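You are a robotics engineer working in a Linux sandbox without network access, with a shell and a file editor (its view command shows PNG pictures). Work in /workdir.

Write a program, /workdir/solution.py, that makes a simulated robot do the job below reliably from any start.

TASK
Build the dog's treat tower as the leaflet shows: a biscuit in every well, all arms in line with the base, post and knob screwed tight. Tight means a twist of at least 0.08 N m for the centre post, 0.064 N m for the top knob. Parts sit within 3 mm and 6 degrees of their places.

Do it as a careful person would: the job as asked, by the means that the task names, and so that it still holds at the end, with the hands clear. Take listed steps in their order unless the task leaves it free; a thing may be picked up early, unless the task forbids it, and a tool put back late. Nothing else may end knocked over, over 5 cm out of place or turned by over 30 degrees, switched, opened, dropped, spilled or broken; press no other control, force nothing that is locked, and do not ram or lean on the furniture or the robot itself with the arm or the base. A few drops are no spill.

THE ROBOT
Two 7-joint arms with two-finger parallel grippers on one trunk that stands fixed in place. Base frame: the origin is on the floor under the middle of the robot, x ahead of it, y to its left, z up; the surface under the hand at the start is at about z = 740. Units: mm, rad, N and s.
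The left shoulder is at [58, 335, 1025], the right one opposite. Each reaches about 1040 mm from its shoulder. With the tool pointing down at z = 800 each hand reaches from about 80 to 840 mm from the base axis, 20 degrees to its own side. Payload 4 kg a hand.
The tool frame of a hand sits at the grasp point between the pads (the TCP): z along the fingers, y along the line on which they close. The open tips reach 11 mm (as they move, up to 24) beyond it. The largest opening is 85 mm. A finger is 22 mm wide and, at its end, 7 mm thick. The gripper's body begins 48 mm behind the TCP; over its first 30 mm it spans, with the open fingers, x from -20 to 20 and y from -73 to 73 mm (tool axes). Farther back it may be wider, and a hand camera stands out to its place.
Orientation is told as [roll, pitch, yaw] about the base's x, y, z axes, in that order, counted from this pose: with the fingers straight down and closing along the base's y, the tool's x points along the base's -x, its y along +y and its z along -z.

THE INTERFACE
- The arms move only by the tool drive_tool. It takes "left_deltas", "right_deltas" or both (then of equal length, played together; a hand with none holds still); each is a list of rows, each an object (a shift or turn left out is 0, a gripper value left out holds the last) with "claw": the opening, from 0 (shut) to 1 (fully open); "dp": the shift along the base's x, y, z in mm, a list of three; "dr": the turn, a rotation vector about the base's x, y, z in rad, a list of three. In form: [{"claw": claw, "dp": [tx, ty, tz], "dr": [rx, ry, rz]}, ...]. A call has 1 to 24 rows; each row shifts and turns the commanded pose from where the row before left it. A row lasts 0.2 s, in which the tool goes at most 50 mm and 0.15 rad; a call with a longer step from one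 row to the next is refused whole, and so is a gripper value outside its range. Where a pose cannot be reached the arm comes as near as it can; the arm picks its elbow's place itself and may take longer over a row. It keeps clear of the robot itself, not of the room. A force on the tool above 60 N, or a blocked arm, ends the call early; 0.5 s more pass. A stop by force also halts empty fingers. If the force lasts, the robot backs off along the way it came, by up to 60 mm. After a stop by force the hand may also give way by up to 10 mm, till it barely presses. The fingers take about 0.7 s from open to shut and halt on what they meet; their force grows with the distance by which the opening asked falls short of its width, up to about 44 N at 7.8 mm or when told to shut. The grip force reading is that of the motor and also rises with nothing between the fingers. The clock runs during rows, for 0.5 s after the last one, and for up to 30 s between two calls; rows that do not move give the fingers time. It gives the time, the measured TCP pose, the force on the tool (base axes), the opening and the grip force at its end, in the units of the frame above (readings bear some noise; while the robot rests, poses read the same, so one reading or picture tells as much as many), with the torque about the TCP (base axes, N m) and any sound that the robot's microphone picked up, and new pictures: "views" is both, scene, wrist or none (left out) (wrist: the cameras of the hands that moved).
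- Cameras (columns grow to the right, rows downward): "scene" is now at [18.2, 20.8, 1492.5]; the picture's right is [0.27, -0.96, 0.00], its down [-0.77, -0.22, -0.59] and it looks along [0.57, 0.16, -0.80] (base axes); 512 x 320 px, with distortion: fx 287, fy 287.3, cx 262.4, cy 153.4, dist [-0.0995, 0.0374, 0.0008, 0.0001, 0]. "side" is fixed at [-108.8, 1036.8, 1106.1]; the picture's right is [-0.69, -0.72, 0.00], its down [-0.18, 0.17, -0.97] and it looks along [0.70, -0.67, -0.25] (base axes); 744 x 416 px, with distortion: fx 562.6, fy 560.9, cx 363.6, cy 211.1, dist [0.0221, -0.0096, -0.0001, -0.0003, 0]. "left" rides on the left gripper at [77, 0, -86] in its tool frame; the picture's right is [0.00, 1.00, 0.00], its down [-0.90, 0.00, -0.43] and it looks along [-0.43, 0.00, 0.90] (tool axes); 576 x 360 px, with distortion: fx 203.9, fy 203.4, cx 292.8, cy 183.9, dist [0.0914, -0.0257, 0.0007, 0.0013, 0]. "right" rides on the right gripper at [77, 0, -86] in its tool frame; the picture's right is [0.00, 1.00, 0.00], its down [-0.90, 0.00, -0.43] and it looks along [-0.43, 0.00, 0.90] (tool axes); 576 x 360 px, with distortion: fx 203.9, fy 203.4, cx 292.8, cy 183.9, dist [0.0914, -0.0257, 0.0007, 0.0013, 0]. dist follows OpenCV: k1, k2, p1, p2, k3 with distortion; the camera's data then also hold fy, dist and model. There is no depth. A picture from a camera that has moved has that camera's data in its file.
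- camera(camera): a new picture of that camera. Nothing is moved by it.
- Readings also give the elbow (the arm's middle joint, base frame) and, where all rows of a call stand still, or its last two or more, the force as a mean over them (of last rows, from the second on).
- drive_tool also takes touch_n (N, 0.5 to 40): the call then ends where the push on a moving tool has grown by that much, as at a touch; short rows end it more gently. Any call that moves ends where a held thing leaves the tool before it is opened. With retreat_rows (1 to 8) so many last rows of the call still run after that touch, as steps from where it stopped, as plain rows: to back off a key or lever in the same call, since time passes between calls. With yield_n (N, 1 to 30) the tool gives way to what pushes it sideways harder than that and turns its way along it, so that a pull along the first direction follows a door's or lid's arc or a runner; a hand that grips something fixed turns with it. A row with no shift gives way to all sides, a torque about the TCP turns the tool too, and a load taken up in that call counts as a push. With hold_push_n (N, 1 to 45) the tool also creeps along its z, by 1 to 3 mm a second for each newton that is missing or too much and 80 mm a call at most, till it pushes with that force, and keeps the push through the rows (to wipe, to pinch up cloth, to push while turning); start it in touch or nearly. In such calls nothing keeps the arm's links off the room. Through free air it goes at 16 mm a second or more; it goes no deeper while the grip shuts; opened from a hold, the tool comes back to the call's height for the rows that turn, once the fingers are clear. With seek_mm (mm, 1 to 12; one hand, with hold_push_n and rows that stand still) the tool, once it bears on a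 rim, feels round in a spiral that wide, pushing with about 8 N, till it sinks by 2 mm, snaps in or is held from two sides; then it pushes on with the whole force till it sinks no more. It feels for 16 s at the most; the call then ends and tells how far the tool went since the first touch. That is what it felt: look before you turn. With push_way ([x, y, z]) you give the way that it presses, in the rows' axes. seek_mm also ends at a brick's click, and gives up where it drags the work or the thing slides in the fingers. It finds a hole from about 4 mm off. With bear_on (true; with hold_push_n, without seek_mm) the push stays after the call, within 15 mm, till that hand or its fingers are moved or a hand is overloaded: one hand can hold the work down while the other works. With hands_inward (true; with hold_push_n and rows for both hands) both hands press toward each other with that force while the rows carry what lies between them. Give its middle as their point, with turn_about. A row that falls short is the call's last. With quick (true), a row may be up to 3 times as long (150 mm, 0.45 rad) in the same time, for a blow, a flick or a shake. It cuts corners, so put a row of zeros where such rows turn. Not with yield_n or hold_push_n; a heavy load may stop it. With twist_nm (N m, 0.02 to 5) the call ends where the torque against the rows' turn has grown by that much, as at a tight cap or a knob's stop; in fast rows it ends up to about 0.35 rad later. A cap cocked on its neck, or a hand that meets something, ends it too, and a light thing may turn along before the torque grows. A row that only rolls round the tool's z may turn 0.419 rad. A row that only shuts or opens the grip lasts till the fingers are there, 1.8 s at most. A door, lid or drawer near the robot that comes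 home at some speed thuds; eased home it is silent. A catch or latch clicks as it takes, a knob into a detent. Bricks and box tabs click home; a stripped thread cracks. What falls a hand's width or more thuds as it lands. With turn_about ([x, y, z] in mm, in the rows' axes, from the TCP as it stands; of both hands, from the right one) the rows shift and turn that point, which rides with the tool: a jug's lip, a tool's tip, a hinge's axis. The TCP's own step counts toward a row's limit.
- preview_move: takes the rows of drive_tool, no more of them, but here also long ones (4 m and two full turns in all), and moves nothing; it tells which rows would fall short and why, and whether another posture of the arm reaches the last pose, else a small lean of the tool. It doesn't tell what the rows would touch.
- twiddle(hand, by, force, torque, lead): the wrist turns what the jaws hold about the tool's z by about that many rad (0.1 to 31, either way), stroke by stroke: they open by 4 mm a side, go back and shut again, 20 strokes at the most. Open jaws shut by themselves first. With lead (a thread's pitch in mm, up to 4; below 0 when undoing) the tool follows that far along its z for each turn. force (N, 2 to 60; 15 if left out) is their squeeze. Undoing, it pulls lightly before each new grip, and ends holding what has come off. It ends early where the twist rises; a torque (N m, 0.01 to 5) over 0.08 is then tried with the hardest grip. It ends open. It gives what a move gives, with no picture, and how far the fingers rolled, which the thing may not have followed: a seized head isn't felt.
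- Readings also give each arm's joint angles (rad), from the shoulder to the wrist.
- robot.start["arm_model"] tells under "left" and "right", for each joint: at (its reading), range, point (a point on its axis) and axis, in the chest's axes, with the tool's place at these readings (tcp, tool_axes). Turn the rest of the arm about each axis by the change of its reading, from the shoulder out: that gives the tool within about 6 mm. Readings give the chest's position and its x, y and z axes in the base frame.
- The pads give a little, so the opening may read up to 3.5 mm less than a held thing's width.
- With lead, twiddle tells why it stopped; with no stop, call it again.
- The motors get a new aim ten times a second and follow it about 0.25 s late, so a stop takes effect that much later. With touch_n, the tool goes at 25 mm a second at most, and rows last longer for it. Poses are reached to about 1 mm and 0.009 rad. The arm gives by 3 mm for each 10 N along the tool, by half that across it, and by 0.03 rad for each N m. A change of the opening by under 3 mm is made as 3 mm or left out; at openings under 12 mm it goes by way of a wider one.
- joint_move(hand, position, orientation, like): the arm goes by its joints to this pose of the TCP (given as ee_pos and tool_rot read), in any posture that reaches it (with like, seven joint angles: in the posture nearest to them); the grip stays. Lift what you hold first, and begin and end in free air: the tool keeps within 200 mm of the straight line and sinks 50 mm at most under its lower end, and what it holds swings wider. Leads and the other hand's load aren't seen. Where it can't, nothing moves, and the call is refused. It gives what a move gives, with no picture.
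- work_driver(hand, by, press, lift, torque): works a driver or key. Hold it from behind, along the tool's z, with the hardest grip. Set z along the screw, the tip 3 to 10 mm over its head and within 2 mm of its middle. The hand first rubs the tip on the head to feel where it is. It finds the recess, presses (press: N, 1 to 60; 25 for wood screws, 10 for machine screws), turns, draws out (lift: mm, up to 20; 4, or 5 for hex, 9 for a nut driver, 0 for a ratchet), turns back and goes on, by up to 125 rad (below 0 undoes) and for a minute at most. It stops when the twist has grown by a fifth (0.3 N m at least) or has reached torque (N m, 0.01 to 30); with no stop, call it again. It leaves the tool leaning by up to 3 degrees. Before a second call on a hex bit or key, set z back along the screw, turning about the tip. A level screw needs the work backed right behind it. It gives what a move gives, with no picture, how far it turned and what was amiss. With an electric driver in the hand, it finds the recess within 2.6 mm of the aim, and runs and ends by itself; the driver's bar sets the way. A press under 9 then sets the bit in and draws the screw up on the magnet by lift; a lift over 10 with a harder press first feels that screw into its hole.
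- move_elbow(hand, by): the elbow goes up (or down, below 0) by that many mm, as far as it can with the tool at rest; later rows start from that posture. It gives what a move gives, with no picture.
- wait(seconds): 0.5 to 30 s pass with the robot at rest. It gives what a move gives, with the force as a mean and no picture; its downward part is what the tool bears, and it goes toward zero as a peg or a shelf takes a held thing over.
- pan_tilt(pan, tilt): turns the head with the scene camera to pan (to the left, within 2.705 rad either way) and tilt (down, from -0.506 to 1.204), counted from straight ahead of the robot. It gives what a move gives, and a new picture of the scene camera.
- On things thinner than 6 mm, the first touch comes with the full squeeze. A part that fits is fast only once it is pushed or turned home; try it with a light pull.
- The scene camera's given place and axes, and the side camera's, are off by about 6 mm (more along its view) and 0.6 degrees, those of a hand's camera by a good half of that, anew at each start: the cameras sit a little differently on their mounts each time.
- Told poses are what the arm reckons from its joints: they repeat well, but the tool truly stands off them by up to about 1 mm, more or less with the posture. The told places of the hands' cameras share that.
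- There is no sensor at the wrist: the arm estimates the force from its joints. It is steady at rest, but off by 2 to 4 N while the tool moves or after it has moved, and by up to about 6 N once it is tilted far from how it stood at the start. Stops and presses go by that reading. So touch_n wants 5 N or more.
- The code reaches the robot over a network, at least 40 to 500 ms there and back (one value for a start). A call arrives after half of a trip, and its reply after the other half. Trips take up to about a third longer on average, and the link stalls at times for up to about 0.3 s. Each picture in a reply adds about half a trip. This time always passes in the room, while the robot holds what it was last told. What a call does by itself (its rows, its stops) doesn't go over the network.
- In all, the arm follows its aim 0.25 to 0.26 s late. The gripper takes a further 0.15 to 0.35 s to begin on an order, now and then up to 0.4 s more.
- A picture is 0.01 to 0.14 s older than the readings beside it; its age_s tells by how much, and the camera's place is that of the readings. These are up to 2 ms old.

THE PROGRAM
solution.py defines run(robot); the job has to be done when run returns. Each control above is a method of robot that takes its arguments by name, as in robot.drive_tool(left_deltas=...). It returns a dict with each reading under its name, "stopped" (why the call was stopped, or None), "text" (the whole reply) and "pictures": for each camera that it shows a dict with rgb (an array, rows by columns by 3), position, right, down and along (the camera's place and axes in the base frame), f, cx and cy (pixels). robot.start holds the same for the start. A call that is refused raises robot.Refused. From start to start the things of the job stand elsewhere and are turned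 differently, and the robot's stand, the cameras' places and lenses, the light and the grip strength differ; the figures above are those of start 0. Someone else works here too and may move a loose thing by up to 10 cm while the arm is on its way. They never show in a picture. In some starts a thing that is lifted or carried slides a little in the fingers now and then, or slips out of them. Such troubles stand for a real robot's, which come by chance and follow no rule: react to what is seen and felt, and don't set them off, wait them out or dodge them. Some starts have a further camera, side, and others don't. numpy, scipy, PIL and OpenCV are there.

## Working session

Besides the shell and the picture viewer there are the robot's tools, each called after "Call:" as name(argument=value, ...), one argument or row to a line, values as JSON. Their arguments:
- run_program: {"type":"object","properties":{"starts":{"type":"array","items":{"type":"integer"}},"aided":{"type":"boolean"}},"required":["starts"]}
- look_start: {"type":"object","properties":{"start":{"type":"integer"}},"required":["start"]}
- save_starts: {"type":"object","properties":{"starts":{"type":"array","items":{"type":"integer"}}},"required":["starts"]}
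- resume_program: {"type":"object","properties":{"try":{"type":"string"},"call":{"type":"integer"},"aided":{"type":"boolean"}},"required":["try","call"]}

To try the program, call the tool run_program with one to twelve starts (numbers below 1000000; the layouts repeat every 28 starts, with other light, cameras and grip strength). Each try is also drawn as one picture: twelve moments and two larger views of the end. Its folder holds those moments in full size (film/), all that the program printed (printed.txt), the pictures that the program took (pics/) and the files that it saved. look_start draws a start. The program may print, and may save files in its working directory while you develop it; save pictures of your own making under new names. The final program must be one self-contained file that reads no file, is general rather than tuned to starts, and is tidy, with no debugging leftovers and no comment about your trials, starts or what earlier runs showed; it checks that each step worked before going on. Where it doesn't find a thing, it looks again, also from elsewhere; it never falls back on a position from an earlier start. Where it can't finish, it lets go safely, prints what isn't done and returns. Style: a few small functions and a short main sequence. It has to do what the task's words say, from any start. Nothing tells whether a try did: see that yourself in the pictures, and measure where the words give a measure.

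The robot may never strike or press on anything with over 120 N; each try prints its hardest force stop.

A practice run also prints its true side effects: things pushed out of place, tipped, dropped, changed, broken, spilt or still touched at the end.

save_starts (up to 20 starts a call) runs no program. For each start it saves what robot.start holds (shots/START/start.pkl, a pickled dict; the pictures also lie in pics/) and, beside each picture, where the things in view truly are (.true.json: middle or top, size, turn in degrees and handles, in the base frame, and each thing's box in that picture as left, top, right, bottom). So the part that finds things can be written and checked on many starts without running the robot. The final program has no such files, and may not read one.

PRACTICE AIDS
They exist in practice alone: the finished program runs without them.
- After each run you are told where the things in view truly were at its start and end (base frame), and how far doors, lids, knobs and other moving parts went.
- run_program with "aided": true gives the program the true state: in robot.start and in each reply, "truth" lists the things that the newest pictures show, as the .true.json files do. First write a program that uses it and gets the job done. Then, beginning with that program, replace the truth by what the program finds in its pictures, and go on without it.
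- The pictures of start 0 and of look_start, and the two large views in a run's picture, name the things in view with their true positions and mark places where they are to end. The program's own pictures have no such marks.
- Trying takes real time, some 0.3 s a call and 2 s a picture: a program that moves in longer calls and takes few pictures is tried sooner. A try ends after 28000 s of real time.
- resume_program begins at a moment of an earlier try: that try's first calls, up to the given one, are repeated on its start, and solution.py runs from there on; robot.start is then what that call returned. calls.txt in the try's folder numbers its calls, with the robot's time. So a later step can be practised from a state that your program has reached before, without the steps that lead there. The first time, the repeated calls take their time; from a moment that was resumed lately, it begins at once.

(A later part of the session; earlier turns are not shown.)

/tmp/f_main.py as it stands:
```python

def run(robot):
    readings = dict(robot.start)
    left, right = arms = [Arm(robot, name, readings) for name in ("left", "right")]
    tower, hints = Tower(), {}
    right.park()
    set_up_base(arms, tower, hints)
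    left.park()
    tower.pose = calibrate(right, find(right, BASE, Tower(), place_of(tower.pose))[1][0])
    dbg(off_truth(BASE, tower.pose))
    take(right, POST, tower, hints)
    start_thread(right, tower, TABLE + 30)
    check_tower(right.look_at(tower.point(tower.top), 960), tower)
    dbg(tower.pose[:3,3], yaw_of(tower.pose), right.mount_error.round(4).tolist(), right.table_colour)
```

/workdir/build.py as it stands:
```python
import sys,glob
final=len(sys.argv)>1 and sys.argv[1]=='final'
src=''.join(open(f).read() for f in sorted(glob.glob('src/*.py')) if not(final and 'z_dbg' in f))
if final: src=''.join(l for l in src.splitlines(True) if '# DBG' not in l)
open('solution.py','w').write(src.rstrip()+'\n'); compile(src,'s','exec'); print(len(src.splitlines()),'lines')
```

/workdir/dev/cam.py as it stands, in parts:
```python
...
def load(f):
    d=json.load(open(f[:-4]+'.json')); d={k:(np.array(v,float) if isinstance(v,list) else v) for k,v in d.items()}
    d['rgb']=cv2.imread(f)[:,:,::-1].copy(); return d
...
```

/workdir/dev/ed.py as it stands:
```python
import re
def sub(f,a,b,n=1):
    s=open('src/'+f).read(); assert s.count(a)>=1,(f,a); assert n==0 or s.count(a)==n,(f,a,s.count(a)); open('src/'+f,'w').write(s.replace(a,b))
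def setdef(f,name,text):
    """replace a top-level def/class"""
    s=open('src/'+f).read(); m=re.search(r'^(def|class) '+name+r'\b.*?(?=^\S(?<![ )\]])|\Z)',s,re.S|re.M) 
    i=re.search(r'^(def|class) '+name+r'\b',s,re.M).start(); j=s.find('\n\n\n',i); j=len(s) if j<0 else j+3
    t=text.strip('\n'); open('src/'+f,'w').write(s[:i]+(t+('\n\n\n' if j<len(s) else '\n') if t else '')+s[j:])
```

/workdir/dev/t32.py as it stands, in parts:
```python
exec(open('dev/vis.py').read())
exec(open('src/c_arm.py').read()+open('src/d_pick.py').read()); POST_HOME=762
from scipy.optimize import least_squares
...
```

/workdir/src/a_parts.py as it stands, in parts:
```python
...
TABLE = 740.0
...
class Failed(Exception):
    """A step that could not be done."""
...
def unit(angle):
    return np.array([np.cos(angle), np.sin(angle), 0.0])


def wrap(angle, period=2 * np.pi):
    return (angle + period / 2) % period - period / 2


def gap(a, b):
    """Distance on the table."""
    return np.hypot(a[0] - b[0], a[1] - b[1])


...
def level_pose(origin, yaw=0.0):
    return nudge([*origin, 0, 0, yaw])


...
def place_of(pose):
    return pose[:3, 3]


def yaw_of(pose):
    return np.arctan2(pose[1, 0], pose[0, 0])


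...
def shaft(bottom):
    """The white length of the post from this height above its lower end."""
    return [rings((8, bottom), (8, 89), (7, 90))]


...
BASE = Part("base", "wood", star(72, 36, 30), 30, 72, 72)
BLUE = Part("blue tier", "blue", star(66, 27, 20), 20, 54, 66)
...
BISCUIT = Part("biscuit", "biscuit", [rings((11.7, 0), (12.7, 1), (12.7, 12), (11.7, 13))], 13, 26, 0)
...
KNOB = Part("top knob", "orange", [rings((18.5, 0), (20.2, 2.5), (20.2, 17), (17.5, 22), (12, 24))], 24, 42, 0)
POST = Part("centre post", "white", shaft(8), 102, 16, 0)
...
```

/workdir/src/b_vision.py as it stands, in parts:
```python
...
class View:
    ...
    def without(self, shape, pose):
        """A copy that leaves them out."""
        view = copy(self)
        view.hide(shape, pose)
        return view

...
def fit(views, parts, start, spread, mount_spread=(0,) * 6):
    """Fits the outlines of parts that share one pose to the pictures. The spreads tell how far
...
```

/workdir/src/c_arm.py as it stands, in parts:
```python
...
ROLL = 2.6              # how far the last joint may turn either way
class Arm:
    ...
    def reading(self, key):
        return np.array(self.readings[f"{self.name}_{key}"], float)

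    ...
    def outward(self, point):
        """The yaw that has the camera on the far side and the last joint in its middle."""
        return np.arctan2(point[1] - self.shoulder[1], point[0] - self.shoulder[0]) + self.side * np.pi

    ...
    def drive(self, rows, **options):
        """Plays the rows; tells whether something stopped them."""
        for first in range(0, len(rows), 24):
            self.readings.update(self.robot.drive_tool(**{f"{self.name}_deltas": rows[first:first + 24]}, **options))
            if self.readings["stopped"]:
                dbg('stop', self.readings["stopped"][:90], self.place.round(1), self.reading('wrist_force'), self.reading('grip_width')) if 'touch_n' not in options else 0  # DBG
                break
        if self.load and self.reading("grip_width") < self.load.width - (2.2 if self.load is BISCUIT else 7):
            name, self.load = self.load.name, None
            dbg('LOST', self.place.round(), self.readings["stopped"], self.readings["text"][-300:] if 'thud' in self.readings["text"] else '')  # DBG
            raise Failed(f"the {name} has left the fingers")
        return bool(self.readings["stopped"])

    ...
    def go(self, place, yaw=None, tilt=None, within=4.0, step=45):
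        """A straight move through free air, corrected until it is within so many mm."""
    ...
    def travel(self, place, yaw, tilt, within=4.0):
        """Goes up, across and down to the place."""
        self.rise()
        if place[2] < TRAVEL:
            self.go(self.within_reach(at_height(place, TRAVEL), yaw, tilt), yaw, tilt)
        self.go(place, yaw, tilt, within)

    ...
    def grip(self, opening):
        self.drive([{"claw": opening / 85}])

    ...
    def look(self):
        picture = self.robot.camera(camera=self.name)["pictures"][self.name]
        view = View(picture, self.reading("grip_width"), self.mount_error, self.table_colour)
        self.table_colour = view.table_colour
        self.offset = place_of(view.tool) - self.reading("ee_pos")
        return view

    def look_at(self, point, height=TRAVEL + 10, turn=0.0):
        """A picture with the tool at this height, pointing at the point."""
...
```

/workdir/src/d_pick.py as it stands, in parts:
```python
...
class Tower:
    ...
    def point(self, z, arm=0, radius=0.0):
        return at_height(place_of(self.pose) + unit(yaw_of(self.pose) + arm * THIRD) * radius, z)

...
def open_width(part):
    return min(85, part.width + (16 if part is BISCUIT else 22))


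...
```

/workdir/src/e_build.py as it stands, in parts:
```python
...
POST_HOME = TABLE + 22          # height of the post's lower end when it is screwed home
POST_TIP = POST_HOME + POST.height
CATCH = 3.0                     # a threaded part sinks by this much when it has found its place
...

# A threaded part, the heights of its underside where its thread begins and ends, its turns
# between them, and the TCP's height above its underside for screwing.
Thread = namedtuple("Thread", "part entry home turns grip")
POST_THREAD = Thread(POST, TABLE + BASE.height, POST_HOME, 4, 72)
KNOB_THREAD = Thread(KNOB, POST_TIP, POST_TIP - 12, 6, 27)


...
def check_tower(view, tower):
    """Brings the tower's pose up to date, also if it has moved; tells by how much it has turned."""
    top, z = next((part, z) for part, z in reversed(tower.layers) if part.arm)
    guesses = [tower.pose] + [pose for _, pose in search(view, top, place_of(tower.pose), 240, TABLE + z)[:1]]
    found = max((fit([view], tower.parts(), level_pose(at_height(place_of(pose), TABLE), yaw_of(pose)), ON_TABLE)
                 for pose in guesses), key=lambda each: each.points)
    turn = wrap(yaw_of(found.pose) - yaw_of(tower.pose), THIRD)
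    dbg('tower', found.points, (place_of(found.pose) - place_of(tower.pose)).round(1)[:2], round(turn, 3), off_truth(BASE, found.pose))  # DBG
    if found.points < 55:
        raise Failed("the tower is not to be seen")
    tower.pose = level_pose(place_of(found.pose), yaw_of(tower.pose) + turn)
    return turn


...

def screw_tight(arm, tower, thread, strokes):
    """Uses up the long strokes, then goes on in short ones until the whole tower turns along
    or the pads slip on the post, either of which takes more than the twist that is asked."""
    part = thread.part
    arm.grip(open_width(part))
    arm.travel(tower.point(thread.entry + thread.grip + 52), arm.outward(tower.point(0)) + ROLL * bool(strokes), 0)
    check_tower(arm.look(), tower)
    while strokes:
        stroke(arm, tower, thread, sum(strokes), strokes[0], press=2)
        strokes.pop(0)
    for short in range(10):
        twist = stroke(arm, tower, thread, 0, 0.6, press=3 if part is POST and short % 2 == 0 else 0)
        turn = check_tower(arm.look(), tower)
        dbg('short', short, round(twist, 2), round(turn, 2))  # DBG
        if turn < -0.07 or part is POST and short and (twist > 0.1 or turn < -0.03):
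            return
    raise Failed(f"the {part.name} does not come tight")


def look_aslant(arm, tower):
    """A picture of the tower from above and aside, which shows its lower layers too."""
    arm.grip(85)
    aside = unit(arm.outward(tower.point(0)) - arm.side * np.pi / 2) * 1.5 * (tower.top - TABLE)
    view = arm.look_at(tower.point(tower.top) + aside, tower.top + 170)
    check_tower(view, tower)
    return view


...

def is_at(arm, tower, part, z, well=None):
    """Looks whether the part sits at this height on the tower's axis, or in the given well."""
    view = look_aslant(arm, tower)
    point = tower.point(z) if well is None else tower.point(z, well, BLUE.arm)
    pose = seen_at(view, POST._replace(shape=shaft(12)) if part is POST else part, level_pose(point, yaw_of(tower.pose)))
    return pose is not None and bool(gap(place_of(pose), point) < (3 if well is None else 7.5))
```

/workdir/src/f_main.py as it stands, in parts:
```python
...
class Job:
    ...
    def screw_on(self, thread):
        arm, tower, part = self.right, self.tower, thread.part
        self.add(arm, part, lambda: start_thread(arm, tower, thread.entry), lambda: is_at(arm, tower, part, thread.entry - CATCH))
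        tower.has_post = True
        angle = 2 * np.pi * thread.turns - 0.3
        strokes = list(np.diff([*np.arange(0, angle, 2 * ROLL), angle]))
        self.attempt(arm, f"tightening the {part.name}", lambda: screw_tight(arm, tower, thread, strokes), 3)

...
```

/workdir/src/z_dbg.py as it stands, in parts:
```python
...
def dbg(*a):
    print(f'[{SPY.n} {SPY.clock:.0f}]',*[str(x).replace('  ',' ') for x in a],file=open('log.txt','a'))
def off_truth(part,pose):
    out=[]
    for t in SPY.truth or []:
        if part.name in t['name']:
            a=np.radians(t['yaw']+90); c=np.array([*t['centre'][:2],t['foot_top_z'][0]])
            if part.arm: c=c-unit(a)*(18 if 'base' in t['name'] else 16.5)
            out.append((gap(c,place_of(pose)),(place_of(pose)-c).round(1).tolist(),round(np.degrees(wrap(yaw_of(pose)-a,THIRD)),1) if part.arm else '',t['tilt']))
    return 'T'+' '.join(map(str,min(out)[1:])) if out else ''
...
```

```bash
cd /workdir && grep -h -B1 '] seen' runs/020*/log.txt | grep -B1 -E 'tier|cover' | grep -v '^--' | cut -c1-130 | head -70
```

```text
[151 307] tower 123 [-0.4 -0.6] 0.002 T[-0.8, -0.7, 0.0] 0.5 0
[151 307] seen blue tier 0.98 [0.6 0. ] 0.2 T[-0.1, -0.2, 0.0] -0.3 0
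[256 483] tower 97 [-0.6 -0.4] -0.005 T[-0.9, -0.9, 0.0] 0.5 0
[256 483] seen yellow tier 0.93 [0.6 0.2] 0.6 T[-0.7, -0.7, 0.0] 0.1 0
[356 652] tower 93 [-0.8 -0.7] -0.009 T[-0.7, -1.3, 0.0] 0.7 0
[356 652] seen red tier 0.83 [0.5 0.4] 0.5 T[-0.1, -1.5, 0.0] 0.2 0
[454 819] tower 178 [0.6 0.2] 0.003 T[0.4, 0.5, 0.0] 1.3 0
[454 819] seen green cover 0.9 [0.3 0.2] 0.1 T[0.2, 0.1, 0.0] 0.3 0
[156 258] tower 122 [ 0.3 -0.1] 0.001 T[0.1, -1.8, 0.0] 0.6 0
[156 258] seen blue tier 0.97 [-0.  0.7] -0.4 T[0.1, -1.3, 0.0] 0.2 0
[261 395] tower 90 [ 0.4 -0.4] 0.005 T[0.3, -1.3, 0.0] 0.5 0
[261 395] seen yellow tier 0.95 [-0.4 0.3] -0.3 T[0.4, -0.9, 0.0] 0.2 0
[369 532] tower 99 [-0.2 -0.8] 0.008 T[-0.4, -2.1, 0.0] 0.6 0
[369 532] seen red tier 0.84 [0.1 0.1] -0.4 T[-0.8, -1.9, 0.0] 0.2 0
[471 663] tower 145 [-0.1 0.4] 0.006 T[-1.4, 1.5, 0.0] 0.5 0
[471 663] seen green cover 0.9 [ 0.5 -0.2] -0.2 T[-1.4, 1.3, 0.0] 0.4 0
[154 254] tower 134 [-0. -0.8] 0.002 T[-0.4, 0.6, 0.0] 0.6 0
[154 254] seen blue tier 0.99 [-0.1 0.8] -0.1 T[-0.2, 0.6, 0.0] 0.5 0
[260 392] tower 99 [-0.2 -0.5] -0.004 T[-0.7, 1.3, 0.0] 0.3 0
[260 392] seen yellow tier 0.9 [ 0.5 -0.7] 0.7 T[-0.7, 1.0, 0.0] -0.0 0
[363 531] tower 93 [-0.7 -0.6] -0.013 T[-0.7, 0.3, 0.0] 0.3 0
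[363 531] seen red tier 0.87 [ 0.2 -0.1] 0.9 T[-1.0, 0.5, 0.0] 0.3 0
[468 667] tower 117 [-0.3 1.5] -0.009 T[0.7, 1.9, 0.0] 0.4 0
[468 667] seen green cover 0.94 [ 0.7 -0.7] 0.7 T[1.0, 0.6, 0.0] 0.1 0
[149 241] tower 121 [ 0.1 -0. ] -0.001 T[-1.3, -0.5, 0.0] -0.2 0
[149 241] seen blue tier 0.98 [-0.2 -0.3] 0.3 T[-1.0, -0.8, 0.0] 0.1 0
[254 379] tower 104 [-0.4 0.7] -0.011 T[-1.7, -0.5, 0.0] -0.5 0
[254 379] seen yellow tier 0.93 [ 0.3 -0.7] 1.0 T[-1.9, -0.9, 0.0] -0.5 0
[358 512] tower 102 [-0.7 0.4] -0.014 T[-1.9, -0.6, 0.0] -0.4 0
[358 512] seen red tier 0.84 [ 0.2 -0. ] 1.3 T[-2.2, -0.4, 0.0] -0.0 0
[463 643] tower 162 [-0.1 0.2] -0.01 T[-1.3, 0.5, 0.0] 0.3 0
[463 643] seen green cover 0.97 [-0.3 0.2] 0.7 T[-1.4, -0.2, 0.0] -0.0 0
[134 234] tower 129 [ 0.7 -0.9] -0.001 T[-0.5, -0.8, 0.0] -0.2 0
[134 234] seen blue tier 0.99 [0.1 0.2] 0.2 T[-0.4, -1.0, 0.0] 0.0 0
[240 372] tower 83 [ 0.2 -0.8] -0.002 T[-0.7, -0.7, 0.0] -0.1 0
[240 372] seen yellow tier 0.88 [0.8 0.5] 0.2 T[-1.0, -0.6, 0.0] 0.2 0
[341 504] tower 102 [ 0.2 -0.1] -0.007 T[-0.4, -0.2, 0.0] -0.2 0
[341 504] seen red tier 0.86 [-0.5 -0.2] 1.3 T[-0.6, -0.1, 0.0] 0.0 0
[442 632] tower 130 [-0.1 0.8] -0.026 T[-1.2, 0.1, 0.0] -0.3 0
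[442 632] seen green cover 0.94 [ 0.2 -0.4] 1.0 T[-1.2, -0.4, 0.0] -0.3 0
[151 260] tower 138 [ 0.2 -0.3] -0.0 T[0.8, -0.5, 0.0] 0.0 0
[151 260] seen blue tier 0.98 [0.3 0.3] 0.1 T[0.6, 0.1, 0.0] 0.1 0
[256 398] tower 104 [-0.2 0. ] -0.006 T[0.3, -0.4, 0.0] -0.3 0
[256 398] seen yellow tier 0.97 [0.5 0.1] 0.3 T[0.3, -0.1, 0.0] -0.0 0
[358 533] tower 118 [-0.2 -0.2] -0.003 T[0.5, -0.3, 0.0] -0.0 0
[358 533] seen red tier 0.84 [ 0.3 -0.4] 0.2 T[0.3, -0.5, 0.0] 0.1 0
[461 669] tower 111 [-0.1 1.8] 0.008 T[-0.4, 0.0, 0.0] 0.4 0
[461 669] seen green cover 0.97 [ 0.7 -0.1] -0.5 T[0.2, -0.3, 0.0] -0.1 0
[158 244] tower 95 [-0.2 0.4] -0.004 T[0.2, 1.2, 0.0] 0.2 0
[158 244] seen blue tier 0.98 [0.3 0.3] 0.1 T[-0.1, 2.4, 0.0] 0.3 0
[280 387] tower 83 [-0.6 1. ] -0.001 T[-0.0, 1.0, 0.0] 0.3 0
[280 387] seen yellow tier 0.96 [0. 0.3] -0.0 T[0.5, 0.6, 0.0] 0.3 0
[389 517] tower 83 [-0.3 -0.4] -0.01 T[0.1, 0.2, 0.0] -0.0 0
[389 517] seen red tier 0.86 [ 0.3 -0.8] 1.1 T[0.0, 0.3, 0.0] 0.1 0
[489 632] tower 147 [0.9 1.1] -0.004 T[1.2, 0.1, 0.0] 0.3 0
[489 632] seen green cover 0.95 [-0.  0.6] 0.2 T[0.8, 1.3, 0.0] -0.6 0
[136 219] tower 127 [ 0.5 -0.3] 0.003 T[0.3, -0.4, 0.0] -0.0 0
[136 219] seen blue tier 0.99 [0.5 0.4] 0.1 T[-0.1, 0.5, 0.0] 0.1 0
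[237 346] tower 94 [-0.4 -0.3] -0.002 T[0.1, -0.9, 0.0] -0.1 0
[237 346] seen yellow tier 0.95 [-0. -0.1] -0.1 T[0.2, -0.5, 0.0] -0.2 0
[346 472] tower 107 [1.2 0.4] 0.005 T[0.0, -0.2, 0.0] -0.0 0
[346 472] seen red tier 0.96 [0.5 0.4] -0.2 T[0.6, 0.7, 0.0] -0.2 0
[438 580] tower 295 [ 0.4 -0.2] -0.001 T[0.6, -1.1, 0.0] -0.4 0
[438 580] seen green cover 0.0 [0. 0.] 0.0 T[-110.6, 188.3, 90.0] 30.6 0
[465 609] tower 147 [1.5 0.5] -0.001 T[0.2, -0.7, 0.0] -0.4 0
[465 609] seen green cover 0.96 [0.1 0.4] 0.0 T[0.1, -0.2, 0.0] -0.4 0
```

```bash
cd /workdir && cat > /tmp/e2.py <<'EOF'
exec(open('dev/ed.py').read())
sub('e_build.py','''# A threaded part, the heights of its underside where its thread begins and ends, its turns
# between them, and the TCP's height above its underside for screwing.
Thread = namedtuple("Thread", "part entry home turns grip")
POST_THREAD = Thread(POST, TABLE + BASE.height, POST_HOME, 4, 72)
KNOB_THREAD = Thread(KNOB, POST_TIP, POST_TIP - 12, 6, 27)
''','''# A threaded part, the heights of its underside where its thread begins and ends, the angle
# by which it is run down, and the TCP's height above its underside for screwing.
Thread = namedtuple("Thread", "part entry home angle grip")
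POST_THREAD = Thread(POST, TABLE + BASE.height, POST_HOME, 8 * np.pi + 0.3, 72)
KNOB_THREAD = Thread(KNOB, POST_TIP, POST_TIP - 12, 12 * np.pi - 0.1, 27)
''')
setdef('e_build.py','stroke','''
def take_hold(arm, tower, thread, z, turn):
    """Shuts the fingers on the part, whose underside is at z, with the hand turned back by the angle."""
    axis = tower.point(z + thread.grip)
    start = arm.outward(axis) + turn
    count = int(np.ceil(abs(start - arm.yaw) / 0.4))
    if count > 2:
        arm.drive([{"dr": [0, 0, (start - arm.yaw) / count]}] * count)
    arm.go(axis, start, 0, within=0.8)
    arm.grip(0)
    if not -5 < arm.reading("grip_width") - thread.part.width < 3:
        raise Failed(f"the fingers have not got the {thread.part.name}")


def is_tight(arm, tower, thread):
    """Turns the part on in small steps. It is tight if the whole tower turns along or the pads
    slip on the post, either of which takes more than the twist that is asked."""
    check_tower(arm.look(), tower)
    take_hold(arm, tower, thread, thread.home, 0.3)
    check_tower(arm.look(), tower)
    followed = 0.0
    for _ in range(8):
        arm.drive([{"dr": [0, 0, -0.04]}] * 2)
        followed -= check_tower(arm.look(), tower)
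        if followed > 0.025:
            break
    twist = arm.reading("wrist_torque")[2]
    arm.grip(thread.part.width + 15)
    twist -= arm.reading("wrist_torque")[2]
    dbg('short', _, round(twist, 2), round(followed, 3))  # DBG
    return followed > 0.025 or thread.part is POST and twist > 0.1
''')
setdef('e_build.py','screw_tight','''
def screw_tight(arm, tower, thread, strokes):
    """Runs the part down with the strokes that are left, and tightens it."""
    lead = (thread.entry - CATCH - thread.home) / thread.angle
    arm.grip(open_width(thread.part))
    arm.travel(tower.point(thread.entry + thread.grip + 52), arm.outward(tower.point(0)) + ROLL * bool(strokes), 0)
    check_tower(arm.look(), tower)
    while strokes:
        take_hold(arm, tower, thread, thread.home + sum(strokes) * lead, strokes[0] / 2)
        count = int(np.ceil(strokes[0] / 0.4))
        step = strokes.pop(0) / count
        arm.drive([{"dp": [0, 0, -2.5]}] + [{"dr": [0, 0, -step], "dp": [0, 0, -lead * step]}] * count)
        arm.grip(thread.part.width + 15)
    if not any(is_tight(arm, tower, thread) for _ in range(5)):
        raise Failed(f"the {thread.part.name} does not come tight")
''')
setdef('e_build.py','look_aslant','''
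def look_aslant(arm, tower):
    """A picture of the tower from above and aside, which shows its lower layers too."""
    arm.grip(85)
    aside = unit(arm.outward(tower.point(0)) - arm.side * np.pi / 2) * 1.5 * (tower.top - TABLE)
    return arm.look_at(tower.point(tower.top) + aside, tower.top + 170)
''')
setdef('e_build.py','seen_at','')
setdef('e_build.py','is_at','''
def is_at(arm, tower, part, z, well=None):
    """Looks whether the part sits at this height on the tower's axis, or in the given well."""
    view = look_aslant(arm, tower)
    check_tower(view.without(part.shape, level_pose(tower.point(z), yaw_of(tower.pose))) if part.arm else view, tower)
    pose = level_pose(tower.point(z) if well is None else tower.point(z, well, BLUE.arm), yaw_of(tower.pose))
    found = fit([view], [POST._replace(shape=shaft(12)) if part is POST else part], pose, (5, 5, 0, 0, 0, 0.1 * bool(part.arm)))
    miss, turn = gap(place_of(found.pose), place_of(pose)), wrap(yaw_of(found.pose) - yaw_of(pose))
    dbg('seen', part.name, round(found.share, 2), (place_of(found.pose) - place_of(pose)).round(1)[:2], round(np.degrees(turn), 1), off_truth(part, found.pose))  # DBG
    return bool(found.share > 0.5 and miss < (3 if well is None else 7.5) and abs(turn) < 0.09)
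''')
sub('e_build.py','found.points < 55','found.points < 35')
sub('f_main.py','''        angle = 2 * np.pi * thread.turns - 0.3
        strokes = list(np.diff([*np.arange(0, angle, 2 * ROLL), angle]))
''','''        strokes = list(np.diff([*np.arange(0, thread.angle, 2 * ROLL), thread.angle]))
''')
EOF
python3 /tmp/e2.py && python3 build.py && grep -h -B4 -A3 -E 'LOST|left the fingers' runs/0*/printed.txt | cut -c1-260 | head -50
```

```text
1031 lines
[150 256] grasp yellow tier [498. 320. 740.] [-0.81 3.54 0.35 18.14]
[154 260] hover yellow tier 0.98 [ 0.4 -0.5 0. ] T[0.2, 0.2, 0.0] -0.2 0 0.25
[158 266] grip 54.0 39.8 [0.1 0.6 0.9]
[160 269] stop stopped in row 3 (left hand): the held thing left the tool; the commanded pose is now the  [457.8 302.4 920. ] [-1.4 -1.2 0.2] 39.2
[160 269] LOST [458. 302. 920.] stopped in row 3 (left hand): the held thing left the tool; the commanded pose is now the measured one 
putting on the yellow tier: the yellow tier has left the fingers
[164 274] tower 291 [ 0.3 -0.1] 0.001 T[0.3, -0.7, 0.0] -0.2 0
[164 274] seen yellow tier 0.0 [0. 0.] 0.0 T[77.5, -286.2, 50.0] 16.8 0
[167 278] grasp yellow tier [477. 300. 740.] [-0.68 1.36 0.35 33.16]
```

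```bash
cd /workdir && cat > /tmp/e3.py <<'EOF'
exec(open('dev/ed.py').read())
sub('c_arm.py','''        if self.load and self.reading("grip_width") < self.load.width - (2.2 if self.load is BISCUIT else 7):
''','''        if self.load and ("left the tool" in str(self.readings["stopped"])
                          or self.reading("grip_width") < self.load.width - (2.2 if self.load is BISCUIT else 7)):
''')
EOF
python3 /tmp/e3.py && python3 build.py
```

```text
1032 lines
```

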